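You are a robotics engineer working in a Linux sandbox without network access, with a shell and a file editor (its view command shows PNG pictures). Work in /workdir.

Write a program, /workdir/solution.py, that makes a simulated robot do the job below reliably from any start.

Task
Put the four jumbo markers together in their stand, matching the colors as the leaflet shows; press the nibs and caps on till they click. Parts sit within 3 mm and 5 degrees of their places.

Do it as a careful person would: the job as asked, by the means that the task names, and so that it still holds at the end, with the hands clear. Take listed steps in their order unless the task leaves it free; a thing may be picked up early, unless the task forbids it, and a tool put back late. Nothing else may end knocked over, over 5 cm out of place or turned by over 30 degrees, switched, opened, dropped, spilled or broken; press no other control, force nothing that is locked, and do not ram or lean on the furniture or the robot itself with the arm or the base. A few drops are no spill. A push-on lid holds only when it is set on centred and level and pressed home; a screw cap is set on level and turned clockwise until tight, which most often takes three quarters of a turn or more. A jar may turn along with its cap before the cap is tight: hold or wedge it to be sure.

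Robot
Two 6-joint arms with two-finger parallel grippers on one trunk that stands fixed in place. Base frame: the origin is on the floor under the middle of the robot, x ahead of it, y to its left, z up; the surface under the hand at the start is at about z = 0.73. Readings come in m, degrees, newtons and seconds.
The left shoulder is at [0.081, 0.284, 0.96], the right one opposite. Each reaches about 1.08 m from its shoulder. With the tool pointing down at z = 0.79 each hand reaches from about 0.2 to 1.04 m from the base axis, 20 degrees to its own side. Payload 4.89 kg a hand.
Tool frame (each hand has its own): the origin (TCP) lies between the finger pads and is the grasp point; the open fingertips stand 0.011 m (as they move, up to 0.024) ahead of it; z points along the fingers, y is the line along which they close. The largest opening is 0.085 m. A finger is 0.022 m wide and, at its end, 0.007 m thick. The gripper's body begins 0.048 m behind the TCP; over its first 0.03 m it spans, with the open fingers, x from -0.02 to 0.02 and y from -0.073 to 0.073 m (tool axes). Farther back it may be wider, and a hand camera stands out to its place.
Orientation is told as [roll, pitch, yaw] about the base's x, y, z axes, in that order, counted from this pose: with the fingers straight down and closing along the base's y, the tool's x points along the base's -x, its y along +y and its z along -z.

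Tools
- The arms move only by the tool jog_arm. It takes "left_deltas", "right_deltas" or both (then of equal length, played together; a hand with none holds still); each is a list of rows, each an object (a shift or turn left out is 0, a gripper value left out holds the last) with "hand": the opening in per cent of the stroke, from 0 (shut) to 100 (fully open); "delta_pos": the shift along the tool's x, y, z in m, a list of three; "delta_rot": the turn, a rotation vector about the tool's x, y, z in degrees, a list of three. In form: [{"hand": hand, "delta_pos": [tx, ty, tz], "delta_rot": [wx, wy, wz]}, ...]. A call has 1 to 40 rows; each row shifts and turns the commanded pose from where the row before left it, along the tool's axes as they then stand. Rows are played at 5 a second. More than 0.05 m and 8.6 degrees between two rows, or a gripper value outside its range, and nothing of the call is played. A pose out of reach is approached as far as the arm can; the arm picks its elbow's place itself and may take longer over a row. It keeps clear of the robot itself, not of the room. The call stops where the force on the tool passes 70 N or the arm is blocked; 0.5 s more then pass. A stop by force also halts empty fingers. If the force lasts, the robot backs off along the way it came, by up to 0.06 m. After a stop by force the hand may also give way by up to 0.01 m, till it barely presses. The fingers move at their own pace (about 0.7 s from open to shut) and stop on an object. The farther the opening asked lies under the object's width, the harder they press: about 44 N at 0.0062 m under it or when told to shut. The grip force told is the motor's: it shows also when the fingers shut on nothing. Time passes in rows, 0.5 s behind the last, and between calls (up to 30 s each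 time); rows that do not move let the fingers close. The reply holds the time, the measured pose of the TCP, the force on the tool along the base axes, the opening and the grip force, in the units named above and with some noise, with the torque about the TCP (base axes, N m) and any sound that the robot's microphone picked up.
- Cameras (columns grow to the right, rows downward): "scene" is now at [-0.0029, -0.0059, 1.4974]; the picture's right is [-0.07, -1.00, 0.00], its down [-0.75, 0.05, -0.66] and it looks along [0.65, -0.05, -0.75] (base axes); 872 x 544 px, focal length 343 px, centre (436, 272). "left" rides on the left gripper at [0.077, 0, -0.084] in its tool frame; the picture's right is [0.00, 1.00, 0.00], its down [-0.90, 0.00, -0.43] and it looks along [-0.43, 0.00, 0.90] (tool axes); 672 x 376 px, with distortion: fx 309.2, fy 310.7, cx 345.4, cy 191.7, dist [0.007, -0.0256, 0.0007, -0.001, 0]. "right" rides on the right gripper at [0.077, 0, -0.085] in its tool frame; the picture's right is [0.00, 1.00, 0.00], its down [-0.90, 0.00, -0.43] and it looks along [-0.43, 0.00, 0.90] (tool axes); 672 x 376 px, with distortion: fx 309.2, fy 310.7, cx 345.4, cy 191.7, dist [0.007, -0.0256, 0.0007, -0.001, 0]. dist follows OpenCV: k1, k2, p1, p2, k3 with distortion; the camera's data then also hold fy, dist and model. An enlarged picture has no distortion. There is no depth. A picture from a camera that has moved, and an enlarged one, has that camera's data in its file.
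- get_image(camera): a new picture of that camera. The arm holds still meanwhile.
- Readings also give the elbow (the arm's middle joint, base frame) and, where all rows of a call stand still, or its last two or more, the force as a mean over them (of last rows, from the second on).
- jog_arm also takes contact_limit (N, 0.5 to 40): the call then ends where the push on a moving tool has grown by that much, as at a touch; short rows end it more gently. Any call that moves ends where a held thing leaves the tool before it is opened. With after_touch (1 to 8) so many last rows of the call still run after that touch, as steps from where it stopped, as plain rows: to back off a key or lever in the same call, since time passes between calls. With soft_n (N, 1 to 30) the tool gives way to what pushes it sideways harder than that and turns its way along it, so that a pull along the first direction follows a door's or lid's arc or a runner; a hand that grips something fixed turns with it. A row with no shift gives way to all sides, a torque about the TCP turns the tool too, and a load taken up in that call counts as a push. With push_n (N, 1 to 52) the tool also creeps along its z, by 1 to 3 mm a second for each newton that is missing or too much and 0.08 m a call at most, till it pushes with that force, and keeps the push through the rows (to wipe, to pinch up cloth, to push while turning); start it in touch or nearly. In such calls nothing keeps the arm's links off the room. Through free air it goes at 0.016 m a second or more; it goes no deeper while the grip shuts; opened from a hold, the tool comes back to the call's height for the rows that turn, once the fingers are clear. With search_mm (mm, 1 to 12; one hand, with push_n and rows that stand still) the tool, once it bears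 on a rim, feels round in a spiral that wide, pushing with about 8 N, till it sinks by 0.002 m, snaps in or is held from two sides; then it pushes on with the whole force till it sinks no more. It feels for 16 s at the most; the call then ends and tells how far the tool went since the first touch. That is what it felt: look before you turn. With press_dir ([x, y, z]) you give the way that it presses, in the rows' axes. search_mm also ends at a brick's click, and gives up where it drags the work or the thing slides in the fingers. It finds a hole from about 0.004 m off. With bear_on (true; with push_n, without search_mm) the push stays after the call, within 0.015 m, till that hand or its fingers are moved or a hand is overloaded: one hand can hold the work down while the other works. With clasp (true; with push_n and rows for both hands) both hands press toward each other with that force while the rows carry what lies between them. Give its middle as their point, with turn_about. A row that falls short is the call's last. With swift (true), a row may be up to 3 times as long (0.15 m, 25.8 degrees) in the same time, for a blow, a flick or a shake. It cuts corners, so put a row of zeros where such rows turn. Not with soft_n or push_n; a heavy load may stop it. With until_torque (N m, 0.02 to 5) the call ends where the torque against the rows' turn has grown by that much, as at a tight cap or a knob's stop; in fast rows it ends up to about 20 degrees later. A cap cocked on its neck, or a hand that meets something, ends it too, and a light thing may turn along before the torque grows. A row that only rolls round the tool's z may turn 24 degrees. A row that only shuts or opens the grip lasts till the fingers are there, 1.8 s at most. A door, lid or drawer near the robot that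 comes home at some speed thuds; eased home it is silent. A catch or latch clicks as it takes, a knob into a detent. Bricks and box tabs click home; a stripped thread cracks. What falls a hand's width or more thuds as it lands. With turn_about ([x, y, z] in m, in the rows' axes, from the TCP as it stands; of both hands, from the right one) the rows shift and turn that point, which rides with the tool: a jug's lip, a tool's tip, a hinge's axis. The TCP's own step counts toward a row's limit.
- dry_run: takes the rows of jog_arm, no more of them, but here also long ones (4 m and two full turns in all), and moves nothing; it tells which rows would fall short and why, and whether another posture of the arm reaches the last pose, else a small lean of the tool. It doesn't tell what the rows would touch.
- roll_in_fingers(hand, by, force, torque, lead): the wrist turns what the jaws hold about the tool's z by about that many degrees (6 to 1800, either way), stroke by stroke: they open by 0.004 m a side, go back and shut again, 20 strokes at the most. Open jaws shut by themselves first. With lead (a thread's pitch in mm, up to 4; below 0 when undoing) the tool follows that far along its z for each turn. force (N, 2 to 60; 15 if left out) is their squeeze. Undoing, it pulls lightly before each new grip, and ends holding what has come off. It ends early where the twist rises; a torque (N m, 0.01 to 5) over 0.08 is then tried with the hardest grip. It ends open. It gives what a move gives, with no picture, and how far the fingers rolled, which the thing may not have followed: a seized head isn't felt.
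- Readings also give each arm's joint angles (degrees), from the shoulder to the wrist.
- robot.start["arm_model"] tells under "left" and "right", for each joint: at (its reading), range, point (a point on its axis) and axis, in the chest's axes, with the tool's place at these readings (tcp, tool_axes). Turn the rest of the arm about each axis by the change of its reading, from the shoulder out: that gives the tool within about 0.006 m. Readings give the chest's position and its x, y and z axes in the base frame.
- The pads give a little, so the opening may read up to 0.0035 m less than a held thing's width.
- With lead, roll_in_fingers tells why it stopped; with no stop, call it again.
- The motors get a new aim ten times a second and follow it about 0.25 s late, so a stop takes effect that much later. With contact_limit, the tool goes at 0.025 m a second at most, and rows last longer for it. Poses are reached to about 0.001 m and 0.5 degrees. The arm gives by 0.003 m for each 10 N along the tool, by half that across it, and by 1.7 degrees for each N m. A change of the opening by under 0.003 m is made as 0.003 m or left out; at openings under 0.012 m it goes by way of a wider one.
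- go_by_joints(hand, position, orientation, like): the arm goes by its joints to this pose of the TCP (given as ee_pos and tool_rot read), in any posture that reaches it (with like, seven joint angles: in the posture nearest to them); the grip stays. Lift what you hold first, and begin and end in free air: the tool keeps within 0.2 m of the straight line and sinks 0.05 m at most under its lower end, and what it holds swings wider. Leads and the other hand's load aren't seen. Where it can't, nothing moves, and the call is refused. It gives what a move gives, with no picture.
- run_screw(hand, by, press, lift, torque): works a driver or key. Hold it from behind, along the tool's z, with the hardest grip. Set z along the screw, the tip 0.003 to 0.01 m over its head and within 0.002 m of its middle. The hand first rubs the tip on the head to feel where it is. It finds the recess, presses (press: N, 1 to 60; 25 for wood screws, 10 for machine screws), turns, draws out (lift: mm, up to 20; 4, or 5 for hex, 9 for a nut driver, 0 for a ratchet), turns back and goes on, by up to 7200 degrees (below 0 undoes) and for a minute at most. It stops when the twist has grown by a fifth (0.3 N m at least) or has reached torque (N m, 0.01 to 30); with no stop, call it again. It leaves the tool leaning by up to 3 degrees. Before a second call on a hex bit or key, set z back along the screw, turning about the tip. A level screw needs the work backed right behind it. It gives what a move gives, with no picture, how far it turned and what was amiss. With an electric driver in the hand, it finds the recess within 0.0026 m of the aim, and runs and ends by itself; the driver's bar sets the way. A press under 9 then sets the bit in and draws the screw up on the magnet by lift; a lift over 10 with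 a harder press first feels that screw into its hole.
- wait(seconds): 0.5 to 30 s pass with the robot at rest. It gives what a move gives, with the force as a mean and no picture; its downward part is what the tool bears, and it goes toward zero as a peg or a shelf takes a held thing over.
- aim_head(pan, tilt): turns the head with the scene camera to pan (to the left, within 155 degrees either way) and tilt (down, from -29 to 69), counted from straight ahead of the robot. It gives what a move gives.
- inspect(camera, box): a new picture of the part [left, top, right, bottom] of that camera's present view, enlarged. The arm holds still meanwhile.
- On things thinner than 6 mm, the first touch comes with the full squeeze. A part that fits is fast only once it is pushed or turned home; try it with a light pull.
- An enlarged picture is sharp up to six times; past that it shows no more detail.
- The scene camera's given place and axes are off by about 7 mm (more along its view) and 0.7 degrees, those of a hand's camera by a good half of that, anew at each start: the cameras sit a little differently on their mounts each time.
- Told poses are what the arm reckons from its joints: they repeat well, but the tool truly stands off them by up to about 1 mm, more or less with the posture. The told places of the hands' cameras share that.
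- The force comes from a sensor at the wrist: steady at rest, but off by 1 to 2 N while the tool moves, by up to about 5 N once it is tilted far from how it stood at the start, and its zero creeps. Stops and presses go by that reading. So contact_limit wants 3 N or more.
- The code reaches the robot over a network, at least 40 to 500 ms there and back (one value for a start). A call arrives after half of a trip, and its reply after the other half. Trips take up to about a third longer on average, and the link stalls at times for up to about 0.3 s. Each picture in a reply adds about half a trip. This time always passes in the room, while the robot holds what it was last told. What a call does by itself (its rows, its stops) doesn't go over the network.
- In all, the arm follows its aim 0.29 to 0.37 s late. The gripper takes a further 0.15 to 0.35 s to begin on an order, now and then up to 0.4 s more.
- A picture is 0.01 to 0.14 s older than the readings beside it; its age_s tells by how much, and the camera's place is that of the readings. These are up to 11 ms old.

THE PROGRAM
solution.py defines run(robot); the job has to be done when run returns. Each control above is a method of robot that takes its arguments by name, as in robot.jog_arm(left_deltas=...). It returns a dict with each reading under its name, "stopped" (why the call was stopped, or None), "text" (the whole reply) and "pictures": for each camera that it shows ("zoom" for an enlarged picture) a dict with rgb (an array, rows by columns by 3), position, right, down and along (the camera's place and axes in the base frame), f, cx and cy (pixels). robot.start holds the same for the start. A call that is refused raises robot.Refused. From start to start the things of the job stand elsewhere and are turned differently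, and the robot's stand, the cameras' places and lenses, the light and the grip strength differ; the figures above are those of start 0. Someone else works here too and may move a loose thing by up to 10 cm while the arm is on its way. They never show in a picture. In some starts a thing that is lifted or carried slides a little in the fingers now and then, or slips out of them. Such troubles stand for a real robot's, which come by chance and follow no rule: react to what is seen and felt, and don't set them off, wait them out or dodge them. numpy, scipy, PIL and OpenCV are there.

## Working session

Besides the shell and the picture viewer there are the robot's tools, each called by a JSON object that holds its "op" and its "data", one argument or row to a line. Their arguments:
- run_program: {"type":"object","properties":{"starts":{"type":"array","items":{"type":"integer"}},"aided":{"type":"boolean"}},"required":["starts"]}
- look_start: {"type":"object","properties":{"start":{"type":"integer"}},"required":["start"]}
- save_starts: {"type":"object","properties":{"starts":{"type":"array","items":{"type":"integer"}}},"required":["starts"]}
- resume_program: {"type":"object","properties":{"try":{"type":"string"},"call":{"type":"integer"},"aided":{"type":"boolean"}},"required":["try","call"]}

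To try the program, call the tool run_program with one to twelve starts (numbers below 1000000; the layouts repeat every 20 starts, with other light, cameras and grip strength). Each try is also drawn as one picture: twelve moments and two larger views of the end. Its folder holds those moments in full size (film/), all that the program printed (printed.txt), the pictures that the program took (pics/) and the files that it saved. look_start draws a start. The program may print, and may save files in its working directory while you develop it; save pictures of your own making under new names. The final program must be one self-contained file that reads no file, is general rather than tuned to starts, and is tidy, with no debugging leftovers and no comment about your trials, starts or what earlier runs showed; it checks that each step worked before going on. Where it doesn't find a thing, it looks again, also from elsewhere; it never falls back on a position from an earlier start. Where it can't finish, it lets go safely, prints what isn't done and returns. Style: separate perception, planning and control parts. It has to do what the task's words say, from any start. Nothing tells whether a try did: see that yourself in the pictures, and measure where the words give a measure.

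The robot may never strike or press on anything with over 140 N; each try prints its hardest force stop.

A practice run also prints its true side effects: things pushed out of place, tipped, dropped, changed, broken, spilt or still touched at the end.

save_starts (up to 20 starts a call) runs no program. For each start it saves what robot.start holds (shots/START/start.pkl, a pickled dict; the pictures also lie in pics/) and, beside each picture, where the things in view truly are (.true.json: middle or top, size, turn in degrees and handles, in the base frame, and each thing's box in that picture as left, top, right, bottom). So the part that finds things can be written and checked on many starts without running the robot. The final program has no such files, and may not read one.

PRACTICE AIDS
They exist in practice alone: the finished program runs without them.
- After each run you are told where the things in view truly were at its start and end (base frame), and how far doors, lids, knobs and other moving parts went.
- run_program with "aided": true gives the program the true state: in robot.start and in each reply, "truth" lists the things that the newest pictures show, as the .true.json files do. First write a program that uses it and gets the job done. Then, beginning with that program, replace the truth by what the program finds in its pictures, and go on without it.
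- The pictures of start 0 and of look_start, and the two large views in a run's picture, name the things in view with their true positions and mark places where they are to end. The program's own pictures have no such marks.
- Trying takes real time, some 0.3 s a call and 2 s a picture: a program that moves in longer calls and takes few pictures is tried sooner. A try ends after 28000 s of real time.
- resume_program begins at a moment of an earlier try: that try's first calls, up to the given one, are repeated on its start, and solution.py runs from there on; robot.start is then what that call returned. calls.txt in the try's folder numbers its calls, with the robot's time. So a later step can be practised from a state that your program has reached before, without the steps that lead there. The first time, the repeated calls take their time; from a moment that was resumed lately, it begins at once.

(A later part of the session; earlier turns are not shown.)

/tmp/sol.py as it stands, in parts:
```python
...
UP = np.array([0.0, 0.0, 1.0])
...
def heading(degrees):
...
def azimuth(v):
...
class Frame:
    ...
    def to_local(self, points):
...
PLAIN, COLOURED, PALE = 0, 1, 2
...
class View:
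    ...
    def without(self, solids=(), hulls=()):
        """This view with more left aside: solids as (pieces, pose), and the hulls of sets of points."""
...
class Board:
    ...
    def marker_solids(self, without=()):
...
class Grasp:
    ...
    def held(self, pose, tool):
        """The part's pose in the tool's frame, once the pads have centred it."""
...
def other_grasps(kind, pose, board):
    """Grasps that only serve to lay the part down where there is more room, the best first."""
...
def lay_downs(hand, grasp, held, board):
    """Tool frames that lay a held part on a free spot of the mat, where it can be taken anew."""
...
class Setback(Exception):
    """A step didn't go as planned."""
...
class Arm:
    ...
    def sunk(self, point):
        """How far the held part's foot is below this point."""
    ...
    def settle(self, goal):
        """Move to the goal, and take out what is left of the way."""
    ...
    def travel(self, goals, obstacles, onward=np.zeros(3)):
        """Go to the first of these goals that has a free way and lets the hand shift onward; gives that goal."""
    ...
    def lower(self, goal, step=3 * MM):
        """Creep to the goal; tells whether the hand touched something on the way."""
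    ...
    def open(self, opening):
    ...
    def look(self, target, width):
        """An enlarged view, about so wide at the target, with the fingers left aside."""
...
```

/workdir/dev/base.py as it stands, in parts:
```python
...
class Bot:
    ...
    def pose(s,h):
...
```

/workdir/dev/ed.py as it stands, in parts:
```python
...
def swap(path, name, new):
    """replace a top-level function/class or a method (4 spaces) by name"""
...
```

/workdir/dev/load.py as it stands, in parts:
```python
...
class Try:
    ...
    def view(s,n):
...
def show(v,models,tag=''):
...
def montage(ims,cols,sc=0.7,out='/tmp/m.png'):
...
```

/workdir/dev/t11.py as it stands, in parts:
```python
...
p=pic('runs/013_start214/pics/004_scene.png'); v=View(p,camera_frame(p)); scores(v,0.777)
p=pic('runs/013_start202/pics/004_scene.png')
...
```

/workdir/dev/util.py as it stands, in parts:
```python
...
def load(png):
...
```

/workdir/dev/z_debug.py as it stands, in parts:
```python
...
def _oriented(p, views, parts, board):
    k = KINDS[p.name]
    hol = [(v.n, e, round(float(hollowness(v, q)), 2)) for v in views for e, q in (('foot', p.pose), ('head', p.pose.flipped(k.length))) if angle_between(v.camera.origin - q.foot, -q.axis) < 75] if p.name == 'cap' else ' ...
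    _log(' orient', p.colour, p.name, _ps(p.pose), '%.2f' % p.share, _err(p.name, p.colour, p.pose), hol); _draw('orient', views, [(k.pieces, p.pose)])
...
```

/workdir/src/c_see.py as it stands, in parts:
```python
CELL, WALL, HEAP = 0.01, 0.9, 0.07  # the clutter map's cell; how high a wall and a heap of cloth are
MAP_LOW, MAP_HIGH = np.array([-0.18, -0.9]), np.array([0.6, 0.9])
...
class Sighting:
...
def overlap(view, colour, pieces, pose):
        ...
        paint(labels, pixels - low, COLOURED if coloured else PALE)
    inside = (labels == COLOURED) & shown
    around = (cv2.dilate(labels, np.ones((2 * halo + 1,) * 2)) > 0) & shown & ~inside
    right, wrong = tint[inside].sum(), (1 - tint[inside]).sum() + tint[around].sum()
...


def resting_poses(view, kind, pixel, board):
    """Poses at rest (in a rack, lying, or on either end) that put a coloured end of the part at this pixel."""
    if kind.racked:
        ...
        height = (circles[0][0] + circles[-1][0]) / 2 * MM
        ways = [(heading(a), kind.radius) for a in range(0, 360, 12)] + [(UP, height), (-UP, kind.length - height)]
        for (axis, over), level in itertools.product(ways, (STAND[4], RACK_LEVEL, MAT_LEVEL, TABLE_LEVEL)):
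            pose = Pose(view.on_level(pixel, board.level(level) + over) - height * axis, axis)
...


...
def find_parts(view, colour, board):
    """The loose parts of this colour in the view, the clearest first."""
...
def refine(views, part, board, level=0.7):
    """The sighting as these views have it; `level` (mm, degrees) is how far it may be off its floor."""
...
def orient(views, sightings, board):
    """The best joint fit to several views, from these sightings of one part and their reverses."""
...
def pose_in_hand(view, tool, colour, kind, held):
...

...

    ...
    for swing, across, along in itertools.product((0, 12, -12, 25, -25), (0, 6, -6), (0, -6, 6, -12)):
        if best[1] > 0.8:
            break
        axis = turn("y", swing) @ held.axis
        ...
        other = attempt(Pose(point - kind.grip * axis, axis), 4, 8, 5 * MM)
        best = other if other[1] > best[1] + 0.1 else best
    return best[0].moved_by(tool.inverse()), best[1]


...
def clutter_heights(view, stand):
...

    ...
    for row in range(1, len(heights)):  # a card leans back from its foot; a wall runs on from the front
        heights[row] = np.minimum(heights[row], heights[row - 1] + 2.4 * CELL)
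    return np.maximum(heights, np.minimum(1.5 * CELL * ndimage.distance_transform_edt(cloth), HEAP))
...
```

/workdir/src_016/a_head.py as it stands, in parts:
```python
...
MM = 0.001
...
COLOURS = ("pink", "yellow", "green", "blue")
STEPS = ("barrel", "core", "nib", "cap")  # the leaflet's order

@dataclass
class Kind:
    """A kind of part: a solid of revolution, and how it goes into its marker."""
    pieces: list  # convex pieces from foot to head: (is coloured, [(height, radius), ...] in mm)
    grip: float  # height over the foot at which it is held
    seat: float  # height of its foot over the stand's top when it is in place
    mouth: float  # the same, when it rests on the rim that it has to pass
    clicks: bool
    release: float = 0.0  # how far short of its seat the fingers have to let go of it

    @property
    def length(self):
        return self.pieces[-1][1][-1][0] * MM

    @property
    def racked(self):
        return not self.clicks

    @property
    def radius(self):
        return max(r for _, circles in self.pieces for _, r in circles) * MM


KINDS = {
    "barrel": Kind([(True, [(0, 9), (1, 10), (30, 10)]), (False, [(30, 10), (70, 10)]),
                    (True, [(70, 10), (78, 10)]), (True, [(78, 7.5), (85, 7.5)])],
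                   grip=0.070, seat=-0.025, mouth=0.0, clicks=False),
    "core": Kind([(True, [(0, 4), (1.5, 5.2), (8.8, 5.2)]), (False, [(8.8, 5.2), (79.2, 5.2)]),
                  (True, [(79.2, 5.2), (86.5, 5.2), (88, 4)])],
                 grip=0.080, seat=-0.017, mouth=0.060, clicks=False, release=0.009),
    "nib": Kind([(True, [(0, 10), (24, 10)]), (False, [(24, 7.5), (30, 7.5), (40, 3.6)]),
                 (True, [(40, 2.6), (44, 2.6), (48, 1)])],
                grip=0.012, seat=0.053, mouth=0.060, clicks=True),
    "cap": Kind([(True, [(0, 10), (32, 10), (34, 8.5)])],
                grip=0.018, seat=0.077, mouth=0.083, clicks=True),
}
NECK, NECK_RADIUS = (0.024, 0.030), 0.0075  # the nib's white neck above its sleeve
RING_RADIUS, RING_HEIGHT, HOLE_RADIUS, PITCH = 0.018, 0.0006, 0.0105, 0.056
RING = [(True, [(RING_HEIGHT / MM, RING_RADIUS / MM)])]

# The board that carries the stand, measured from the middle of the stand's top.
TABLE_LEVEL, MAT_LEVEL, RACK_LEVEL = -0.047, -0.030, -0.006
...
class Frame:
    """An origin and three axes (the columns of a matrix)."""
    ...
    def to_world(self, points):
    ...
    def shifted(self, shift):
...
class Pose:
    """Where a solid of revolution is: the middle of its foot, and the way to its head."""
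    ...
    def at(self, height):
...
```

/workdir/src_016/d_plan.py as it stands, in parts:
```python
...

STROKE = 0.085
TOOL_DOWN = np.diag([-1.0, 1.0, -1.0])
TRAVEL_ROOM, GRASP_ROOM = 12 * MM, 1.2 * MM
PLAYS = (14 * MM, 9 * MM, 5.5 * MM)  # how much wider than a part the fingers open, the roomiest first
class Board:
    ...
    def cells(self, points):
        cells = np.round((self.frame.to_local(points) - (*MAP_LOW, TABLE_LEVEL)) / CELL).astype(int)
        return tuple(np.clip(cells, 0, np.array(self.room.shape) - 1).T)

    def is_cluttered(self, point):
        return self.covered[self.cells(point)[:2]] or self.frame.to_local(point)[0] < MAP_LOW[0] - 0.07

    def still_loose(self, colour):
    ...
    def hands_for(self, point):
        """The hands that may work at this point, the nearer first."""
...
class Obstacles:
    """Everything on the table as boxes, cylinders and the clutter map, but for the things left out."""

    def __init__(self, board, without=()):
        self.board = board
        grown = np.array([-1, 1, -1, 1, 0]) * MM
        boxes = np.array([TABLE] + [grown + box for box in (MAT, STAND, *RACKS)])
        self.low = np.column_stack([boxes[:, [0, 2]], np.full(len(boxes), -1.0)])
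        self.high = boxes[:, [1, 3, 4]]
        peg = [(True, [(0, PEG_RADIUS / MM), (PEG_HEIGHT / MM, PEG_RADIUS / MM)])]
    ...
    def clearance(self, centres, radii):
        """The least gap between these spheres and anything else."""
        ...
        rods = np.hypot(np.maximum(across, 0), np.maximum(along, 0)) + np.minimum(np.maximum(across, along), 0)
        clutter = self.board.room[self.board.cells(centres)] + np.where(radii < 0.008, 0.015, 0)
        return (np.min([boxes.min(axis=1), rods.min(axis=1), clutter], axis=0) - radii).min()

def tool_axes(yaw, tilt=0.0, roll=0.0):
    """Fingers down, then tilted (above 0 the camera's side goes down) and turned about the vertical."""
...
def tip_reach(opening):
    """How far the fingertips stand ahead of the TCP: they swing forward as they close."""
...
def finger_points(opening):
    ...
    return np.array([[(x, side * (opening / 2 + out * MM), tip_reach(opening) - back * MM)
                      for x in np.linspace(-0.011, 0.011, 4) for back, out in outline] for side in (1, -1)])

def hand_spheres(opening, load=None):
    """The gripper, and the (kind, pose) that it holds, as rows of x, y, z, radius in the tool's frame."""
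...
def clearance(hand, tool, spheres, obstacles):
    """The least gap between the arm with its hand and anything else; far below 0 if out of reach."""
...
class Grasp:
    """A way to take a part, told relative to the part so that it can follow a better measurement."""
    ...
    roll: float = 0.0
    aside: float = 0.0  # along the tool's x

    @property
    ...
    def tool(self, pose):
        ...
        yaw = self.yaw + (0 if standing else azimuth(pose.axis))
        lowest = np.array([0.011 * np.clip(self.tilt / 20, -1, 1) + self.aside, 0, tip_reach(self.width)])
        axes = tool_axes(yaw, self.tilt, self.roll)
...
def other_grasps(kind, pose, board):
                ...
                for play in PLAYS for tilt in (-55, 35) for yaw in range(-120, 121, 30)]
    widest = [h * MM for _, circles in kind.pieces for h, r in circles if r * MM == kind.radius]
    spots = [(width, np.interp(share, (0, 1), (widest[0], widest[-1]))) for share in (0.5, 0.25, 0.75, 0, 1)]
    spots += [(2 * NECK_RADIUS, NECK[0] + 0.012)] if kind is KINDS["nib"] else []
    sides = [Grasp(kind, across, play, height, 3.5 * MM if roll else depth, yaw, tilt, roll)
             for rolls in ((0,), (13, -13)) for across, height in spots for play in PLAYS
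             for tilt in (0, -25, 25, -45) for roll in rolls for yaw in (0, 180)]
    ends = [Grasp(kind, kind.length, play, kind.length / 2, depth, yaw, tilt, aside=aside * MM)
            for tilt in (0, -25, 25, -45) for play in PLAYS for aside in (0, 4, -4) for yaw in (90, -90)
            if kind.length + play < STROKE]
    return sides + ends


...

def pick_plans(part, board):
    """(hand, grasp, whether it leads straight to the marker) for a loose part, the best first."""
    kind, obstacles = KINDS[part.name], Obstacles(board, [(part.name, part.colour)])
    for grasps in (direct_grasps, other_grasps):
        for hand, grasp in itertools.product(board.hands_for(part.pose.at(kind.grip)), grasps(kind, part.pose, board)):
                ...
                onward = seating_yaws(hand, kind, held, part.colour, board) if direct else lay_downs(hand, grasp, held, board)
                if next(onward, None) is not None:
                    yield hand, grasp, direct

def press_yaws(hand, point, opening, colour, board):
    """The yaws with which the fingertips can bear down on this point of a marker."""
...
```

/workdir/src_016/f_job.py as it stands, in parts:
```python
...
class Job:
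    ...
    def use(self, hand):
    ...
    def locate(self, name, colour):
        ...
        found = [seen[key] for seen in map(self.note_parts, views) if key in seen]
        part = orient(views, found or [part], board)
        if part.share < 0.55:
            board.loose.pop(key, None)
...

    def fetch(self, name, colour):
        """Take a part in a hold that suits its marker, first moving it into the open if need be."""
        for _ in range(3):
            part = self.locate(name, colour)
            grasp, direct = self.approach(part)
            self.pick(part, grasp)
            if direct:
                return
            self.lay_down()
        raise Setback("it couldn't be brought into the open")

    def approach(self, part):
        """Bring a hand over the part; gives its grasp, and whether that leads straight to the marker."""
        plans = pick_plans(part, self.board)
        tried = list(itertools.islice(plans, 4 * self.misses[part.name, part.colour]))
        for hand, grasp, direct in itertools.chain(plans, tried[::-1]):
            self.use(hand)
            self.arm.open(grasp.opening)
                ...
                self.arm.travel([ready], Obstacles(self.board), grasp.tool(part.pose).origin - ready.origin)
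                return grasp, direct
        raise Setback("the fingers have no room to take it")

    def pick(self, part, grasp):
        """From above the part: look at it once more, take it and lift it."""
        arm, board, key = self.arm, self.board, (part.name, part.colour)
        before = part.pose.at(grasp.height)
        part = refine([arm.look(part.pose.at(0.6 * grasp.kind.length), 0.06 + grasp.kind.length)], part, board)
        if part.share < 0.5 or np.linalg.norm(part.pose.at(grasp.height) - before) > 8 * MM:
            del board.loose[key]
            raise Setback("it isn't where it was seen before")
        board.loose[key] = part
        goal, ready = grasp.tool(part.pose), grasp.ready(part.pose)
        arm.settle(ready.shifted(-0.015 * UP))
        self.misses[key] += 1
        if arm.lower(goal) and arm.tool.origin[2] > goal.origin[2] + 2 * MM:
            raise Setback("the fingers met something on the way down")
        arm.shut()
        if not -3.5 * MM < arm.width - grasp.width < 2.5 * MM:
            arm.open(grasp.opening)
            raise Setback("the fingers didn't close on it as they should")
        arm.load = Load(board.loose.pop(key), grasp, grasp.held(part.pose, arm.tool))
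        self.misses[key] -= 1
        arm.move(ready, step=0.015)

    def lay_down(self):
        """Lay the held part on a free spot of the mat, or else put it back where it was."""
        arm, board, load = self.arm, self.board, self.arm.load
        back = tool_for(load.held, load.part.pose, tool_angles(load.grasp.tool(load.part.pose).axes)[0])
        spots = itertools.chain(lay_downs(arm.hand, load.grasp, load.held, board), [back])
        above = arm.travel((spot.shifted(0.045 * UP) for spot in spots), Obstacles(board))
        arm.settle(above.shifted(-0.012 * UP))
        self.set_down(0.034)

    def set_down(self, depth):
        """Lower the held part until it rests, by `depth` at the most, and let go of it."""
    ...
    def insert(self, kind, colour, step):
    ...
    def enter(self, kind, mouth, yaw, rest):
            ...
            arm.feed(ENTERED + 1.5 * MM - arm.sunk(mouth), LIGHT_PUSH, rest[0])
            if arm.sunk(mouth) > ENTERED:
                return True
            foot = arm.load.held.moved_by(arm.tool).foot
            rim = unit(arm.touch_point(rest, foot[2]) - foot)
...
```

```bash
cd /workdir; cat > /tmp/e.py <<'E'
import sys; sys.path.insert(0,'/workdir/dev'); from ed import *
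sub('c_see.py','''    inside = (labels == COLOURED) & shown
''','''    tint = np.where(labels == PALE, np.maximum(2 * tint - 1, 0), tint)
    inside = (labels == COLOURED) & shown
''')
sub('c_see.py','''"""Poses at rest (in a rack, lying, or on either end) that put a coloured end of the part at this pixel."""''','''"""Poses at rest (in a rack, lying, or a short part on end) that put a coloured end of it at this pixel."""''')
sub('c_see.py','''        ways = [(heading(a), kind.radius) for a in range(0, 360, 12)] + [(UP, height), (-UP, kind.length - height)]
''','''        ways = [(heading(a), kind.radius) for a in range(0, 360, 6 if kind.racked else 12)]
        ways += [] if kind.racked else [(UP, height), (-UP, kind.length - height)]
''')
sub('c_see.py','''        if best[1] > 0.8:
''','''        if best[1] > 0.7:
''')
sub('c_see.py','best[1] + 0.1 else','best[1] + 0.15 else')
sub('f_job.py','''        part = orient(views, found or [part], board)
''','''        part = orient([view.without(board.marker_solids()) for view in views], found or [part], board)
''')
sub('f_job.py','''            if arm.sunk(mouth) > ENTERED:
                return True
''','''            if abs(arm.sunk(mouth)) > ENTERED:  # it is in, or it has landed on something above the rim
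                return arm.sunk(mouth) > 0
''')
E
python /tmp/e.py; sed -i "s/round(float(hollowness(v, q)), 2)) for v in views/np.round(np.array(hollowness(v, p.colour, q), float), 2).item()) for v in views/" dev/z_debug.py
grep -h " held " runs/016*/log.txt | sed -E 's/.*\] ([01]\.[0-9]+) .*/\1/' | sort | head -30 | tr '\n' ' '
cat > dev/t17.py <<'E'
from load import *
T=Try('runs/016_start237'); b=T.board; b.done['yellow']=1
for n in (333,339,342,345):
    v=T.view(n).without(b.marker_solids()); t=time.time()
    print(n,[(p.name,b.frame.to_local(p.pose.foot)*1000,round(azimuth(p.pose.axis)),round(p.share,2)) for p in find_parts(v,'yellow',b)],round(time.time()-t,1))
E
python dev/t17.py
```

```text
 311.3 #231      r [ 26.   29.1 207.6] [-0.7 -0.1 -0.3] F [ 0.4 -0.4 -0.9] w 0.0 [] stopped in row 6 (right hand): the held thing left the tool; the comma ['heard: thud']  491.0 #331      l [-148.4  220.    47.2] [ -0.1 -24.7  -0.2] F [-0.2  0.2  0.2] w 0.0 [] stopped in row 16 (left hand): the held thing left the tool; the comma []  731.1 #403      l [-125.1   71.6   67.1] [-92.6 -24.6  -0.3] F [ 2.3  0.7 -0.7] w 0.0 [] stopped in row 5 (left hand): the held thing left the tool; the comman [] 0.78 0.81 0.81 0.81 0.82 0.84 0.84 0.85 0.85 0.85 0.85 0.86 0.86 0.86 0.87 0.87 0.87 0.87 0.87 0.87 0.87 0.87 0.87 0.88 0.88 0.88 0.88 333 [('core', array([168.3,  69.3, -42.2]), -86, np.float64(0.92))] 0.2
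339 [('core', array([177.4, -18.5, -41.3]), 94, np.float64(0.97))] 0.2
342 [('core', array([168.2,  71.5, -41.4]), -86, np.float64(0.96))] 0.3
345 [('core', array([169.7,  69.8, -41.3]), -87, np.float64(0.98))] 0.3
```

```bash
cd /workdir; cat > /tmp/e.py <<'E'
import sys; sys.path.insert(0,'/workdir/dev'); from ed import *
sub('a_head.py','''        return max(r for _, circles in self.pieces for _, r in circles) * MM
''','''        return max(r for _, circles in self.pieces for _, r in circles) * MM

    @property
    def widest(self):
        """The heights between which it has its full radius."""
        heights = [h * MM for _, circles in self.pieces for h, r in circles if r * MM == self.radius]
        return heights[0], heights[-1]
''')
sub('d_plan.py','''    widest = [h * MM for _, circles in kind.pieces for h, r in circles if r * MM == kind.radius]
    spots = [(width, np.interp(share, (0, 1), (widest[0], widest[-1]))) for share in (0.5, 0.25, 0.75, 0, 1)]
''','''    spots = [(width, np.interp(share, (0, 1), kind.widest)) for share in (0.5, 0.25, 0.75, 0, 1)]
''')
sub('d_plan.py','''def press_yaws(''','''@dataclass
class Roll:
    """Rolling a part away from what it lies against, with the fingertips bearing on its top."""
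    kind: Kind
    side: int  # 1 to the left of its axis, -1 to the right
    distance: float
    yaw: float  # from the part's own azimuth

    @property
    def opening(self):
        return max(np.ptp(self.kind.widest) - 0.035, 0)

    def way(self, pose):
        return heading(azimuth(pose.axis) + 90 * self.side)

    def strokes(self, pose):
        """(tool, shift) for each stroke. The part goes half as far as the tips, and makes room for a longer one."""
        way, axes, gone = self.way(pose), tool_axes(azimuth(pose.axis) + self.yaw), 0.0
        top = pose.at(np.mean(self.kind.widest)) + (self.kind.radius + tip_reach(self.opening)) * UP
        while gone < self.distance - MM:
            behind = min(self.kind.radius + gone, 2 * TIP) - 1.5 * MM
            advance = min(behind - 1.5 * MM, self.distance - gone)
            yield Frame(top + (gone + TIP - behind) * way, axes), 2 * advance * way
            gone += advance


def roll_plans(part, board):
    """(hand, roll) that bring a lying part to where it can be taken, toward its more open side first."""
    kind, pose, obstacles = KINDS[part.name], part.pose, Obstacles(board, [(part.name, part.colour)])
    spine = pose.at(np.linspace(*kind.widest, 8)[:, None])

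    def gap(side, distance, rise=0.0):
        return obstacles.clearance(spine + distance * heading(azimuth(pose.axis) + 90 * side) + rise * UP, np.zeros(8))

    for side in sorted((1, -1), key=lambda side: -gap(side, 0.01, 0.008)) if abs(pose.axis[2]) < 0.1 else ():
        for distance in np.arange(0.008, 0.045, 0.006):
            rolls = [Roll(kind, side, distance, yaw) for yaw in (90, -90)]
            moved = Sighting(part.name, part.colour, Pose(pose.foot + distance * rolls[0].way(pose), pose.axis), 0)
            if abs(gap(side, distance) - kind.radius) > 3 * MM:  # it would meet something, or drop off an edge
                break
            if distance > 0.01 and next(pick_plans(moved, board), None):
                for hand, roll in itertools.product(board.hands_for(pose.foot), rolls):
                    tools = [tool.shifted(share * shift) for tool, shift in roll.strokes(pose) for share in (0, 1)]
                    if all(clearance(hand, tool, hand_spheres(roll.opening), obstacles) > -2 * MM for tool in tools):
                        yield hand, roll


def press_yaws(''')
sub('d_plan.py','STROKE = 0.085\n','STROKE, TIP = 0.085, 0.011  # the widest opening, and half the width of a finger\n')
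sub('d_plan.py','np.linspace(-0.011, 0.011, 4)','np.linspace(-TIP, TIP, 4)')
sub('d_plan.py','[0.011 * np.clip(','[TIP * np.clip(')
swap('f_job.py','fetch','''
    def fetch(self, name, colour):
        """Take a part in a hold that suits its marker, first moving it into the open if need be."""
        for _ in range(4):
            part = self.locate(name, colour)
            if self.misses[name, colour] % 3 == 2 and self.roll_out(part):
                self.misses[name, colour] += 1
            elif plan := self.approach(part):
                grasp, direct = plan
                self.pick(part, grasp)
                if direct:
                    return
                self.lay_down()
            elif not self.roll_out(part):
                raise Setback("the fingers have no room to take it")
        raise Setback("it couldn't be brought into the open")
''')
sub('f_job.py','''                return grasp, direct
        raise Setback("the fingers have no room to take it")
''','''                return grasp, direct
        return None

    def sight_again(self, part):
        """From above the part: measure it once more."""
        kind, key = KINDS[part.name], (part.name, part.colour)
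        view = self.arm.look(part.pose.at(0.6 * kind.length), 0.06 + kind.length)
        now = refine([view.without(self.board.marker_solids())], part, self.board)
        if now.share < 0.5 or np.linalg.norm(now.pose.at(kind.grip) - part.pose.at(kind.grip)) > 8 * MM:
            del self.board.loose[key]
            raise Setback("it isn't where it was seen before")
        self.board.loose[key] = now
        return now

    def roll_out(self, part):
        """Roll a part away from what it lies against; tells whether there was a way to do so."""
        for hand, roll in roll_plans(part, self.board):
            self.use(hand)
            arm, (tool, _) = self.arm, next(roll.strokes(part.pose))
            try:
                arm.travel([tool.shifted(0.05 * UP)], Obstacles(self.board), -0.05 * UP)
            except NoWay:
                continue
            arm.open(roll.opening)
            for tool, shift in roll.strokes(part.pose):
                arm.settle(tool.shifted(5 * MM * UP))
                if not arm.lower(tool.shifted(-3 * MM * UP), MM) or arm.tool.origin[2] > tool.origin[2] + 2 * MM:
                    break
                arm.shift(shift, 2 * MM)
                arm.shift(7 * MM * UP, MM)
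                part.pose = Pose(part.pose.foot + shift / 2, part.pose.axis)
            arm.shift(0.05 * UP)
            return True
        return False
''')
sub('f_job.py','''        """From above the part: look at it once more, take it and lift it."""
        arm, board, key = self.arm, self.board, (part.name, part.colour)
        before = part.pose.at(grasp.height)
        part = refine([arm.look(part.pose.at(0.6 * grasp.kind.length), 0.06 + grasp.kind.length)], part, board)
        if part.share < 0.5 or np.linalg.norm(part.pose.at(grasp.height) - before) > 8 * MM:
            del board.loose[key]
            raise Setback("it isn't where it was seen before")
        board.loose[key] = part
''','''        """From above the part: take it and lift it."""
        arm, board, key = self.arm, self.board, (part.name, part.colour)
        part = self.sight_again(part)
''')
sub('f_job.py','''            arm.open(roll.opening)
            for tool''','''            arm.open(roll.opening)
            part = self.sight_again(part)
            for tool''')
E
python /tmp/e.py
cat > dev/t23.py <<'E'
# feasibility of plans for parts along edges and at random
from load import *
rng=np.random.default_rng(0)
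T=Try('runs/016_start237'); b=T.board
def mk(name,x,y,az,level):
    k=KINDS[name]; ax=heading(b.yaw+az); return Sighting(name,'yellow',Pose(b.frame.to_world([x,y,level+k.radius])-ax*k.length/2,ax),1)
def test(tag,p):
    for c in COLOURS: b.done[c]=STEPS.index(p.name)+(c!='yellow')
    b.loose={(p.name,'yellow'):p}; t=time.time()
    r=next(pick_plans(p,b),None)
    if r: s='%s %s tilt %d roll %d'%(r[0],'direct' if r[2] else 'other',r[1].tilt,r[1].roll)
    else:
        r=next(roll_plans(p,b),None); s='NONE' if not r else 'roll %s %d %.0f'%(r[0],r[1].side,r[1].distance*1000)
    return f'{p.name}: {s} ({time.time()-t:.0f}s)'
if __name__=='__main__':
  for tag,f in dict(matfar=lambda r:(0.135+r,-0.3,90,TABLE_LEVEL),matnear=lambda r:(-0.185-r,0.1,90,TABLE_LEVEL),matleft=lambda r:(-0.05,0.37+r,0,TABLE_LEVEL),matright=lambda r:(-0.05,-0.37-r,0,TABLE_LEVEL),
      standnear=lambda r:(-0.032-r,0.02,90,MAT_LEVEL),standfar=lambda r:(0.032+r,0.02,90,MAT_LEVEL),standside=lambda r:(-0.02,0.119+r,0,MAT_LEVEL),racknear=lambda r:(0.052-r,0.25,90,MAT_LEVEL),rackfar=lambda r:(0.088+r,-0.25,90,MAT_LEVEL),rackfar2=lambda r:(0.088+r,0.2,90,MAT_LEVEL),
      leaflet=lambda r:(0.178-r,0.026,94,TABLE_LEVEL),groove=lambda r:(0.135+r,0.026,90,TABLE_LEVEL),pegs=lambda r:(-0.067-r,0.24,90,MAT_LEVEL),pegs2=lambda r:(-0.053+r,0.24,90,MAT_LEVEL)).items():
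    print(tag,' | '.join(test(tag,mk(n,*f(KINDS[n].radius))) for n in STEPS))
E
python dev/t23.py
```

```text
matfar barrel: roll right -1 20 (1s) | core: roll right -1 20 (1s) | nib: right other tilt 0 roll 0 (0s) | cap: right other tilt 0 roll 0 (0s)
matnear barrel: roll left 1 20 (1s) | core: roll left 1 20 (1s) | nib: left other tilt 0 roll 0 (0s) | cap: left other tilt 0 roll 0 (0s)
matleft barrel: roll left 1 20 (0s) | core: roll left 1 20 (1s) | nib: left other tilt 0 roll 0 (0s) | cap: left other tilt 0 roll 0 (0s)
matright barrel: roll right -1 20 (1s) | core: roll right -1 20 (1s) | nib: right other tilt 0 roll 0 (0s) | cap: right other tilt 0 roll 0 (0s)
standnear barrel: roll right 1 20 (1s) | core: roll right 1 32 (2s) | nib: roll right 1 14 (1s) | cap: NONE (1s)
standfar barrel: roll right -1 20 (1s) | core: roll right -1 32 (2s) | nib: roll right -1 14 (1s) | cap: NONE (1s)
standside barrel: left other tilt 0 roll 0 (0s) | core: left other tilt 0 roll 0 (0s) | nib: roll left 1 14 (1s) | cap: NONE (1s)
racknear barrel: roll left 1 20 (1s) | core: roll left 1 20 (1s) | nib: left other tilt 0 roll 0 (0s) | cap: left other tilt 0 roll 0 (0s)
rackfar barrel: roll right -1 20 (1s) | core: roll right -1 20 (1s) | nib: right other tilt 0 roll 0 (0s) | cap: right other tilt 0 roll 0 (0s)
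rackfar2 barrel: roll left -1 20 (1s) | core: roll left -1 20 (1s) | nib: left other tilt 0 roll 0 (0s) | cap: left other tilt 0 roll 0 (0s)
leaflet barrel: NONE (4s) | core: NONE (5s) | nib: NONE (6s) | cap: NONE (5s)
groove barrel: NONE (3s) | core: NONE (4s) | nib: left other tilt -25 roll 0 (0s) | cap: NONE (4s)
pegs barrel: left other tilt -25 roll 0 (0s) | core: left other tilt 0 roll 0 (0s) | nib: left direct tilt -45 roll 0 (0s) | cap: left direct tilt -45 roll 0 (0s)
pegs2 barrel: left other tilt -25 roll 0 (0s) | core: left other tilt 0 roll 0 (0s) | nib: left direct tilt -45 roll 0 (0s) | cap: left direct tilt -45 roll 0 (0s)
```

```bash
cd /workdir; cat > /tmp/e.py <<'E'
import sys; sys.path.insert(0,'/workdir/dev'); from ed import *
sub('d_plan.py',"    aside: float = 0.0  # along the tool's x\n","    aside: float = 0.0  # level, across the line along which the fingers close\n")
sub('d_plan.py','''        lowest = np.array([TIP * np.clip(self.tilt / 20, -1, 1) + self.aside, 0, tip_reach(self.width)])
        axes = tool_axes(yaw, self.tilt, self.roll)
        return Frame(pose.at(self.height) - axes @ (lowest + self.depth * UP @ tool_axes(0, self.tilt)), axes)
''','''        lowest = np.array([TIP * np.clip(self.tilt / 20, -1, 1), 0, tip_reach(self.width)])
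        axes, beside = tool_axes(yaw, self.tilt, self.roll), np.array([self.aside, 0, self.depth])
        return Frame(pose.at(self.height) - axes @ (lowest + beside @ tool_axes(0, self.tilt)), axes)
''')
sub('d_plan.py','for rolls in ((0,), (13, -13))','for rolls in ((0,), (7, -7), (13, -13))')
sub('d_plan.py','''            for tilt in (0, -25, 25, -45) for play in PLAYS for aside in (0, 4, -4) for yaw in (90, -90)
''','''            for tilt in (0, -25, 25, -45) for play in PLAYS for yaw in (90, -90)
            for aside in np.array([0, 4, -4]) + 9 * np.sign(tilt)
''')
sub('c_see.py','2.4 * CELL','2.2 * CELL')
sub('d_plan.py','np.arange(0.008, 0.045, 0.006)','np.arange(0.004, 0.041, 0.004)')
sub('d_plan.py','if distance > 0.01 and next(','if next(')
E
python /tmp/e.py; python - <<'E'
import sys; sys.path.insert(0,'/workdir/dev')
from load import *
k=KINDS['cap']; p=Pose(np.array([0,-0.017,0.01]),np.array([0,1.,0]))
for t in (0,-25,25,-45):
  for a in np.array([0,4,-4])+9*np.sign(t):
    g=Grasp(k,k.length,0.009,0.017,0.008,-90,t,aside=a*MM); T=g.tool(p); print(t,a,[ (T.to_world([x,0,tip_reach(0.034)])*1000)[[0,2]] for x in (-TIP,TIP)],end=' | ')
  print()
E
python dev/t23.py | grep -E "stand|leaflet|groove|rackfar"
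```

```text
0 0 [array([11.,  2.]), array([-11.,   2.])] | 0 4 [array([7., 2.]), array([-15.,   2.])] | 0 -4 [array([15.,  2.]), array([-7.,  2.])] | 
-25 -9 [array([9., 2.]), array([-10.9,  11.3])] | -25 -5 [array([5., 2.]), array([-14.9,  11.3])] | -25 -13 [array([13.,  2.]), array([-6.9, 11.3])] | 
25 9 [array([10.9, 11.3]), array([-9.,  2.])] | 25 13 [array([ 6.9, 11.3]), array([-13.,   2.])] | 25 5 [array([14.9, 11.3]), array([-5.,  2.])] | 
-45 -9 [array([9., 2.]), array([-6.6, 17.6])] | -45 -5 [array([5., 2.]), array([-10.6,  17.6])] | -45 -13 [array([13.,  2.]), array([-2.6, 17.6])] | 
standnear barrel: roll right 1 20 (4s) | core: roll right 1 32 (7s) | nib: left other tilt -25 roll 0 (0s) | cap: left other tilt -25 roll 0 (0s)
standfar barrel: roll right -1 20 (4s) | core: roll right -1 32 (6s) | nib: left other tilt -25 roll 0 (1s) | cap: left other tilt -25 roll 0 (0s)
standside barrel: left other tilt 0 roll 0 (0s) | core: left other tilt 0 roll 0 (0s) | nib: left other tilt -25 roll 0 (0s) | cap: left other tilt 25 roll 0 (0s)
rackfar barrel: roll right -1 20 (2s) | core: roll right -1 20 (2s) | nib: right other tilt 0 roll 0 (0s) | cap: right other tilt 0 roll 0 (0s)
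rackfar2 barrel: roll left -1 20 (2s) | core: roll left -1 20 (2s) | nib: left other tilt 0 roll 0 (0s) | cap: left other tilt 0 roll 0 (0s)
leaflet barrel: NONE (11s) | core: NONE (14s) | nib: NONE (18s) | cap: NONE (15s)
groove barrel: NONE (9s) | core: NONE (9s) | nib: roll left -1 4 (2s) | cap: NONE (10s)
```

```bash
cd /workdir; cat > dev/t24.py <<'E'
from t23 import *
i0=int(round((0.13-MAP_LOW[0])/CELL)); j0=int(round((-0.04-MAP_LOW[1])/CELL)); print((T.heights[i0:i0+9,j0:j0+14][::-1,::-1]*100).astype(int))
for name,x,az in (('core',0.159,92),('core',0.163,92),('cap',0.145,90),('cap',0.168,94),('barrel',0.16,92)):
    p=mk(name,x,0.026,az,TABLE_LEVEL); b.loose={}; ob=Obstacles(b); k=KINDS[name]; res=[]
    for g in other_grasps(k,p.pose,b):
        t=g.tool(p.pose); S=hand_spheres(g.opening); res.append((min(clearance(h,t,S,ob) for h in ['left']),g))
    res.sort(key=lambda r:-r[0]); print(name,x)
    for c,g in res[:3]:
        t=g.tool(p.pose); S=hand_spheres(g.opening); W=t.to_world(S[:,:3]); gs=[ob.clearance(W[i:i+1],S[i:i+1,3]) for i in range(len(S))]; i=np.argmin(gs)
        print('  %.1f'%(c*1000),'w %.0f play %.1f h %.0f yaw %d tilt %d roll %d'%(g.width*1000,g.play*1000,g.height*1000,g.yaw,g.tilt,g.roll),'worst %.1f'%(gs[i]*1000),b.frame.to_local(W[i])*1000,S[i,3], 'onward',next(lay_downs('left',g,g.held(p.pose,t),b),None) is not None)
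E
python dev/t24.py
```

```text
[[8 8 8 8 8 6 6 6 6 6 6 6 6 6]
 [6 6 6 6 6 4 4 4 4 4 4 4 4 4]
 [4 4 4 4 4 2 2 2 2 2 2 2 2 2]
 [2 2 2 2 2 0 0 0 0 0 0 0 0 0]
 [0 0 0 0 0 0 0 0 0 0 0 0 0 0]
 [0 0 0 0 0 0 0 0 0 0 0 0 0 0]
 [0 0 0 0 0 0 0 0 0 0 0 0 0 0]
 [0 0 0 0 0 0 0 0 0 0 0 0 0 0]
 [0 0 0 0 0 0 0 0 0 0 0 0 0 0]]
core 0.159
  0.1 w 10 play 5.5 h 23 yaw 0 tilt -25 roll -7 worst 0.1 [144.8   3.5 -46.9] 0.0 onward True
  0.1 w 10 play 5.5 h 23 yaw 180 tilt 25 roll 7 worst 0.1 [144.8   3.5 -46.9] 0.0 onward True
  0.1 w 10 play 5.5 h 2 yaw 0 tilt -25 roll -7 worst 0.1 [145.6 -17.8 -46.9] 0.0 onward True
core 0.163
  -1.3 w 10 play 5.5 h 44 yaw 180 tilt -25 roll 13 worst -1.3 [148.6  26.9 -48.3] 0.0 onward True
  -1.3 w 10 play 5.5 h 23 yaw 180 tilt -25 roll 13 worst -1.3 [149.4   5.7 -48.3] 0.0 onward True
  -1.3 w 10 play 5.5 h 23 yaw 180 tilt 25 roll 13 worst -1.3 [149.4   2.8 -48.3] 0.0 onward True
cap 0.145
  0.4 w 34 play 14.0 h 17 yaw -90 tilt 0 roll 0 worst 0.4 [189.   26.   75.4] 0.032 onward True
  0.4 w 34 play 9.0 h 17 yaw -90 tilt 0 roll 0 worst 0.4 [189.   26.   75.4] 0.032 onward True
  0.4 w 34 play 5.5 h 17 yaw -90 tilt 0 roll 0 worst 0.4 [189.   26.   75.4] 0.032 onward True
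cap 0.168
  3.7 w 34 play 14.0 h 17 yaw 90 tilt -25 roll 0 worst 3.7 [159.9   1.4 -43.3] 0.0 onward True
  3.7 w 34 play 14.0 h 17 yaw 90 tilt -25 roll 0 worst 3.7 [163.9   1.7 -43.3] 0.0 onward True
  3.7 w 34 play 14.0 h 17 yaw 90 tilt -25 roll 0 worst 3.7 [155.9   1.1 -43.3] 0.0 onward True
barrel 0.16
  -1.8 w 20 play 5.5 h 1 yaw 0 tilt -25 roll -13 worst -1.8 [134.2 -14.7 -36.7] 0.0 onward True
  -1.8 w 20 play 5.5 h 1 yaw 180 tilt 25 roll 13 worst -1.8 [134.2 -14.7 -36.7] 0.0 onward True
  -1.8 w 20 play 5.5 h 1 yaw 180 tilt 0 roll 7 worst -1.8 [134.2  -5.4 -33.5] 0.0 onward True
```

```bash
cd /workdir; python - <<'E'
import json,glob
for s in range(0,20,2):
    t=json.load(open(f'shots/{s}/pics/000_scene.true.json')); t=t['things'] if isinstance(t,dict) else t
    print([ {k:v for k,v in x.items() if k not in('name','box')} for x in t if 'leaflet' in x['name']])
E
```

```text
[]
[]
[]
[]
[]
[]
[]
[]
[]
[]
```

```bash
cd /workdir; python - <<'E'
import json,glob
for s in range(0,20,3):
    t=json.load(open(f'shots/{s}/pics/000_scene.true.json')); t=t['things'] if isinstance(t,dict) else t
    print([x for x in t if 'jumbo' not in x['name'] and 'core' not in x['name'] and 'stand' not in x['name']][:1])
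E
cat > dev/t25.py <<'E'
from load import *
T=Try('runs/016_start237'); ims=[]
for n in (339,342,345,333):
    v=T.view(n); ims.append(show(v,[]))
montage(ims,2,1.0)
E
python dev/t25.py
```

```text
[]
[]
[]
[]
[]
[]
[]
```

View /tmp/m.png

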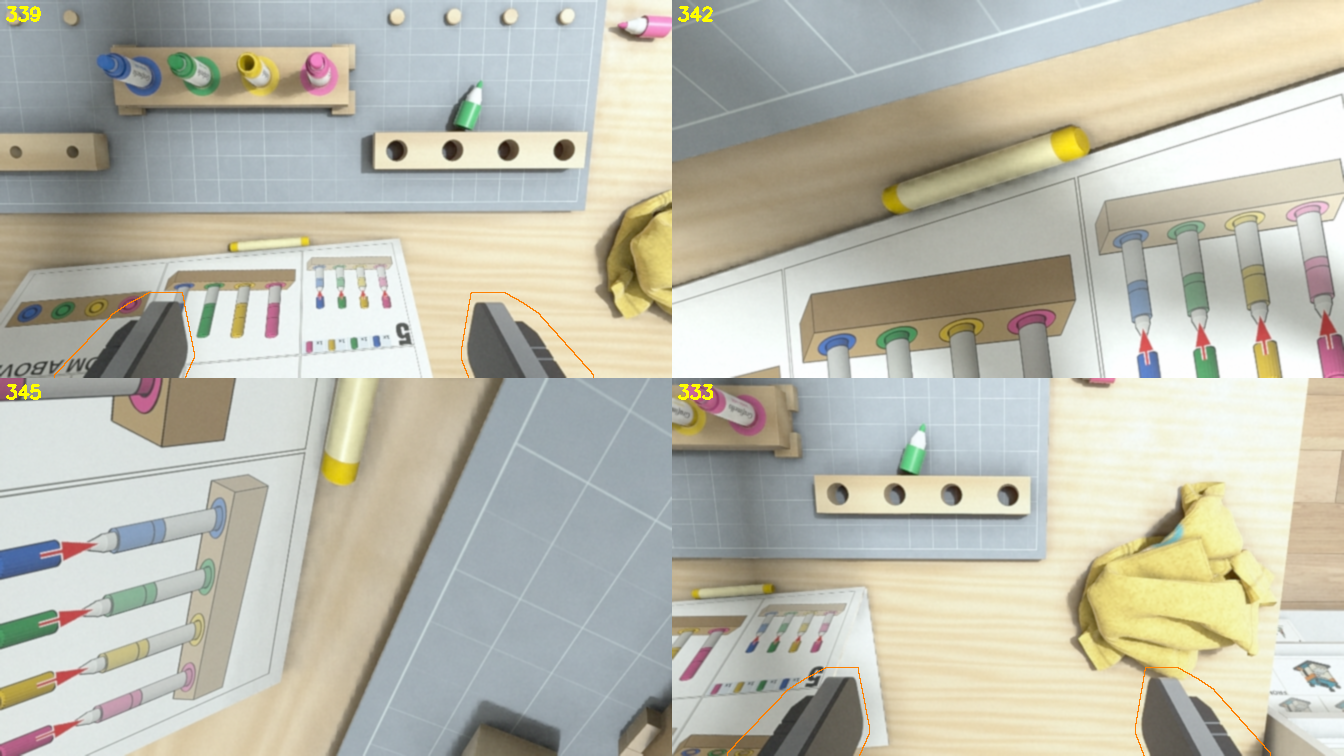

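```bash
cd /workdir; cat > /tmp/e.py <<'E'
import sys; sys.path.insert(0,'/workdir/dev'); from ed import *
sub('c_see.py','''        heights[row] = np.minimum(heights[row], heights[row - 1] + 2.2 * CELL)
''','''        heights[row] = np.minimum(heights[row], heights[row - 1] + np.where(heights[row - 1], 2, 0.5) * CELL)
''')
sub('d_plan.py','''    sides = [Grasp(kind, across, play, height, 3.5 * MM if roll else depth, yaw, tilt, roll)
''','''    sides = [Grasp(kind, across, play, height, depth - abs(roll) / 57 * (across + play + 0.012) / 2, yaw, tilt, roll)
''')
sub('d_plan.py','''            for tilt in (0, -25, 25, -45) for play in PLAYS for yaw in (90, -90)
            for aside in np.array([0, 4, -4]) + 9 * np.sign(tilt)
''','''            for tilt in (0, -12, 12, -25, 25, -45) for play in PLAYS for yaw in (90, -90)
            for aside in np.array([0, 4, -4]) + np.clip(0.45 * tilt, -9, 9)
''')
sub('d_plan.py','    return sides + ends\n','    return [grasp for grasp in sides + ends if grasp.depth > MM]\n')
E
python /tmp/e.py; python dev/t23.py | grep -E "stand|leaflet|groove|rackfar"; python dev/t24.py | tail -20
```

```text
standnear barrel: roll right 1 20 (4s) | core: roll right 1 20 (2s) | nib: left other tilt -12 roll 0 (1s) | cap: left other tilt -25 roll 0 (1s)
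standfar barrel: roll right -1 20 (4s) | core: roll right -1 20 (2s) | nib: left other tilt -12 roll 0 (1s) | cap: left other tilt -25 roll 0 (0s)
standside barrel: left other tilt 0 roll 0 (0s) | core: left other tilt 0 roll 0 (0s) | nib: left other tilt -25 roll 0 (1s) | cap: left other tilt 25 roll 0 (0s)
rackfar barrel: roll right -1 20 (2s) | core: roll right -1 20 (1s) | nib: right other tilt 0 roll 0 (1s) | cap: right other tilt 0 roll 0 (0s)
rackfar2 barrel: roll left -1 20 (2s) | core: roll left -1 20 (1s) | nib: left other tilt 0 roll 0 (1s) | cap: left other tilt 0 roll 0 (0s)
leaflet barrel: left other tilt 0 roll 7 (0s) | core: roll right 1 4 (1s) | nib: left other tilt 0 roll 7 (0s) | cap: left other tilt 0 roll 7 (0s)
groove barrel: roll right -1 24 (5s) | core: roll right -1 24 (3s) | nib: left other tilt 0 roll 0 (1s) | cap: left other tilt 0 roll 0 (0s)
core 0.159
  1.8 w 10 play 5.5 h 23 yaw 0 tilt 0 roll 0 worst 1.8 [137.4  15.  -29. ] 0.0 onward True
  1.8 w 10 play 5.5 h 23 yaw 180 tilt 0 roll 0 worst 1.8 [137.4  15.  -29. ] 0.0 onward True
  1.3 w 10 play 5.5 h 23 yaw 0 tilt -25 roll 0 worst 1.3 [203.8  32.1  36.2] 0.022 onward True
core 0.163
  2.2 w 10 play 9.0 h 23 yaw 180 tilt -25 roll 7 worst 2.2 [146.8   5.  -44.8] 0.0 onward True
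  2.2 w 10 play 9.0 h 23 yaw 0 tilt -25 roll -7 worst 2.2 [146.8   3.3 -44.8] 0.0 onward True
  2.2 w 10 play 9.0 h 23 yaw 180 tilt 25 roll 7 worst 2.2 [146.8   3.3 -44.8] 0.0 onward True
cap 0.145
  2.0 w 34 play 5.5 h 17 yaw -90 tilt 0 roll 0 worst 2.0 [138.   45.8 -44.4] 0.0 onward True
  2.0 w 34 play 14.0 h 17 yaw -90 tilt 0 roll 0 worst 2.0 [138.   61.  -38.1] 0.0 onward True
  2.0 w 34 play 9.0 h 17 yaw -90 tilt 0 roll 0 worst 2.0 [138.   47.5 -43.9] 0.0 onward True
cap 0.168
  3.9 w 34 play 14.0 h 17 yaw -90 tilt 0 roll 0 worst 3.9 [173.3  50.4 -43.1] 0.0 onward True
  3.7 w 34 play 14.0 h 17 yaw 90 tilt -25 roll 0 worst 3.7 [159.9   1.4 -43.3] 0.0 onward True
  3.7 w 34 play 14.0 h 17 yaw 90 tilt -25 roll 0 worst 3.7 [163.9   1.7 -43.3] 0.0 onward True
barrel 0.16
  -1.3 w 20 play 5.5 h 1 yaw 0 tilt -25 roll -7 worst -1.3 [134.7 -13.4 -36.3] 0.0 onward True
  -1.3 w 20 play 5.5 h 1 yaw 180 tilt 25 roll 7 worst -1.3 [134.7 -13.4 -36.3] 0.0 onward True
  -1.3 w 20 play 5.5 h 1 yaw 180 tilt -25 roll 7 worst -1.3 [134.7 -12.7 -33.2] 0.0 onward True
```

```bash
cd /workdir; cat > /tmp/e.py <<'E'
import sys; sys.path.insert(0,'/workdir/dev'); from ed import *
sub('d_plan.py','''        clutter = self.board.room[self.board.cells(centres)] + np.where(radii < 0.008, 0.015, 0)
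''','''        clutter = ndimage.map_coordinates(self.board.room, self.board.cells(centres).T, order=1, mode="nearest")
        clutter += np.where(radii < 0.008, CELL / 2, 0)  # a fingertip may try the map's doubtful edge
''')
sub('d_plan.py','''        cells = np.round((self.frame.to_local(points) - (*MAP_LOW, TABLE_LEVEL)) / CELL).astype(int)
        return tuple(np.clip(cells, 0, np.array(self.room.shape) - 1).T)
''','''        return np.clip((self.frame.to_local(points) - (*MAP_LOW, TABLE_LEVEL)) / CELL, 0, np.array(self.room.shape) - 1)
''')
sub('d_plan.py','''        return self.covered[self.cells(point)[:2]] or self.frame.to_local(point)[0] < MAP_LOW[0] - 0.07
''','''        row, column, _ = np.round(self.cells(point)).astype(int)
        return self.covered[row, column] or self.frame.to_local(point)[0] < MAP_LOW[0] - 0.07
''')
E
python /tmp/e.py; python dev/t23.py | grep -E "leaflet|groove|rackfar"
```

```text
rackfar barrel: roll right -1 20 (2s) | core: roll right -1 20 (1s) | nib: right other tilt 0 roll 0 (1s) | cap: right other tilt 0 roll 0 (0s)
rackfar2 barrel: roll left -1 20 (2s) | core: roll left -1 20 (1s) | nib: left other tilt 0 roll 0 (1s) | cap: left other tilt 0 roll 0 (0s)
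leaflet barrel: left other tilt 0 roll 7 (0s) | core: roll right 1 4 (1s) | nib: left other tilt 0 roll 7 (0s) | cap: left other tilt 0 roll 7 (0s)
groove barrel: roll right -1 24 (5s) | core: roll right -1 24 (3s) | nib: left other tilt 0 roll 0 (1s) | cap: left other tilt 0 roll 0 (0s)
```

```bash
cd /workdir; cat > /tmp/e.py <<'E'
import sys; sys.path.insert(0,'/workdir/dev'); from ed import *
sub('d_plan.py','''        clutter += np.where(radii < 0.008, CELL / 2, 0)  # a fingertip may try the map's doubtful edge
''','''        clutter[radii < 0.008] += 0 if self.strict else 2 * CELL
''')
sub('d_plan.py','''    """Everything on the table as boxes, cylinders and the clutter map, but for the things left out."""

    def __init__(self, board, without=()):
        self.board = board
''','''    """Everything on the table as boxes, cylinders and the clutter map, but for the things left out.

    The map is coarse: unless `strict`, it holds for the hand's body but not for the fingertips.
    """

    def __init__(self, board, without=(), strict=False):
        self.board, self.strict = board, strict
''')
sub('d_plan.py','''def pick_plans(part, board):''','''def pick_plans(part, board, strict=True):''')
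sub('d_plan.py','''    kind, obstacles = KINDS[part.name], Obstacles(board, [(part.name, part.colour)])
    for grasps''','''    kind, obstacles = KINDS[part.name], Obstacles(board, [(part.name, part.colour)], strict)
    for grasps''')
swap('d_plan.py','roll_plans','''
def roll_plans(part, board):
    """(hand, roll) that bring a lying part to where it can be taken, toward its more open side first."""
    kind, pose, key = KINDS[part.name], part.pose, (part.name, part.colour)
    spine, left = pose.at(np.linspace(*kind.widest, 8)[:, None]), heading(azimuth(pose.axis) + 90)
    strict, obstacles = Obstacles(board, [key], strict=True), Obstacles(board, [key])
    sides = sorted((1, -1), key=lambda side: -strict.clearance(spine + 0.01 * side * left + 0.01 * UP, np.zeros(8)))
    for side in sides if abs(pose.axis[2]) < 0.1 else ():
        for distance in np.arange(0.004, 0.041, 0.004):
            shift = side * distance * left
            if abs(obstacles.clearance(spine + shift, np.zeros(8)) - kind.radius) > 3 * MM:
                break  # it would meet something, or drop off an edge
            if next(pick_plans(Sighting(*key, Pose(pose.foot + shift, pose.axis), 0), board), None):
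                for hand, yaw in itertools.product(board.hands_for(pose.foot), (90, -90)):
                    roll = Roll(kind, side, distance + 2 * MM, yaw)
                    tools = [tool.shifted(share * stroke) for tool, stroke in roll.strokes(pose) for share in (0, 1)]
                    if all(clearance(hand, tool, hand_spheres(roll.opening), obstacles) > -2 * MM for tool in tools):
                        yield hand, roll
''')
swap('f_job.py','fetch','''
    def fetch(self, name, colour):
        """Take a part in a hold that suits its marker, first moving it into the open if need be."""
        for _ in range(4):
            part = self.locate(name, colour)
            plan = None if self.misses[name, colour] % 3 == 2 else self.approach(part, strict=True)
            if not plan and self.roll_out(part):
                self.misses[name, colour] = 0
                continue
            plan = plan or self.approach(part, strict=False)
            if not plan:
                raise Setback("the fingers have no room to take it")
            grasp, direct = plan
            self.pick(part, grasp)
            if direct:
                return
            self.lay_down()
        raise Setback("it couldn't be brought into the open")
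''')
sub('f_job.py','def approach(self, part):','def approach(self, part, strict):')
sub('f_job.py','plans = pick_plans(part, self.board)','plans = pick_plans(part, self.board, strict)')
E
python /tmp/e.py; python dev/t23.py | grep -E "leaflet|groove|rackfar"
```

```text
rackfar barrel: roll right -1 22 (2s) | core: roll right -1 22 (1s) | nib: right other tilt 0 roll 0 (1s) | cap: right other tilt 0 roll 0 (0s)
rackfar2 barrel: roll left -1 22 (2s) | core: roll left -1 22 (1s) | nib: left other tilt 0 roll 0 (1s) | cap: left other tilt 0 roll 0 (0s)
leaflet barrel: left other tilt -25 roll 13 (0s) | core: roll right 1 6 (1s) | nib: left other tilt -25 roll 13 (0s) | cap: left other tilt -25 roll 13 (0s)
groove barrel: roll right -1 26 (5s) | core: roll right -1 26 (3s) | nib: left other tilt 0 roll 0 (1s) | cap: left other tilt 0 roll 0 (0s)
```

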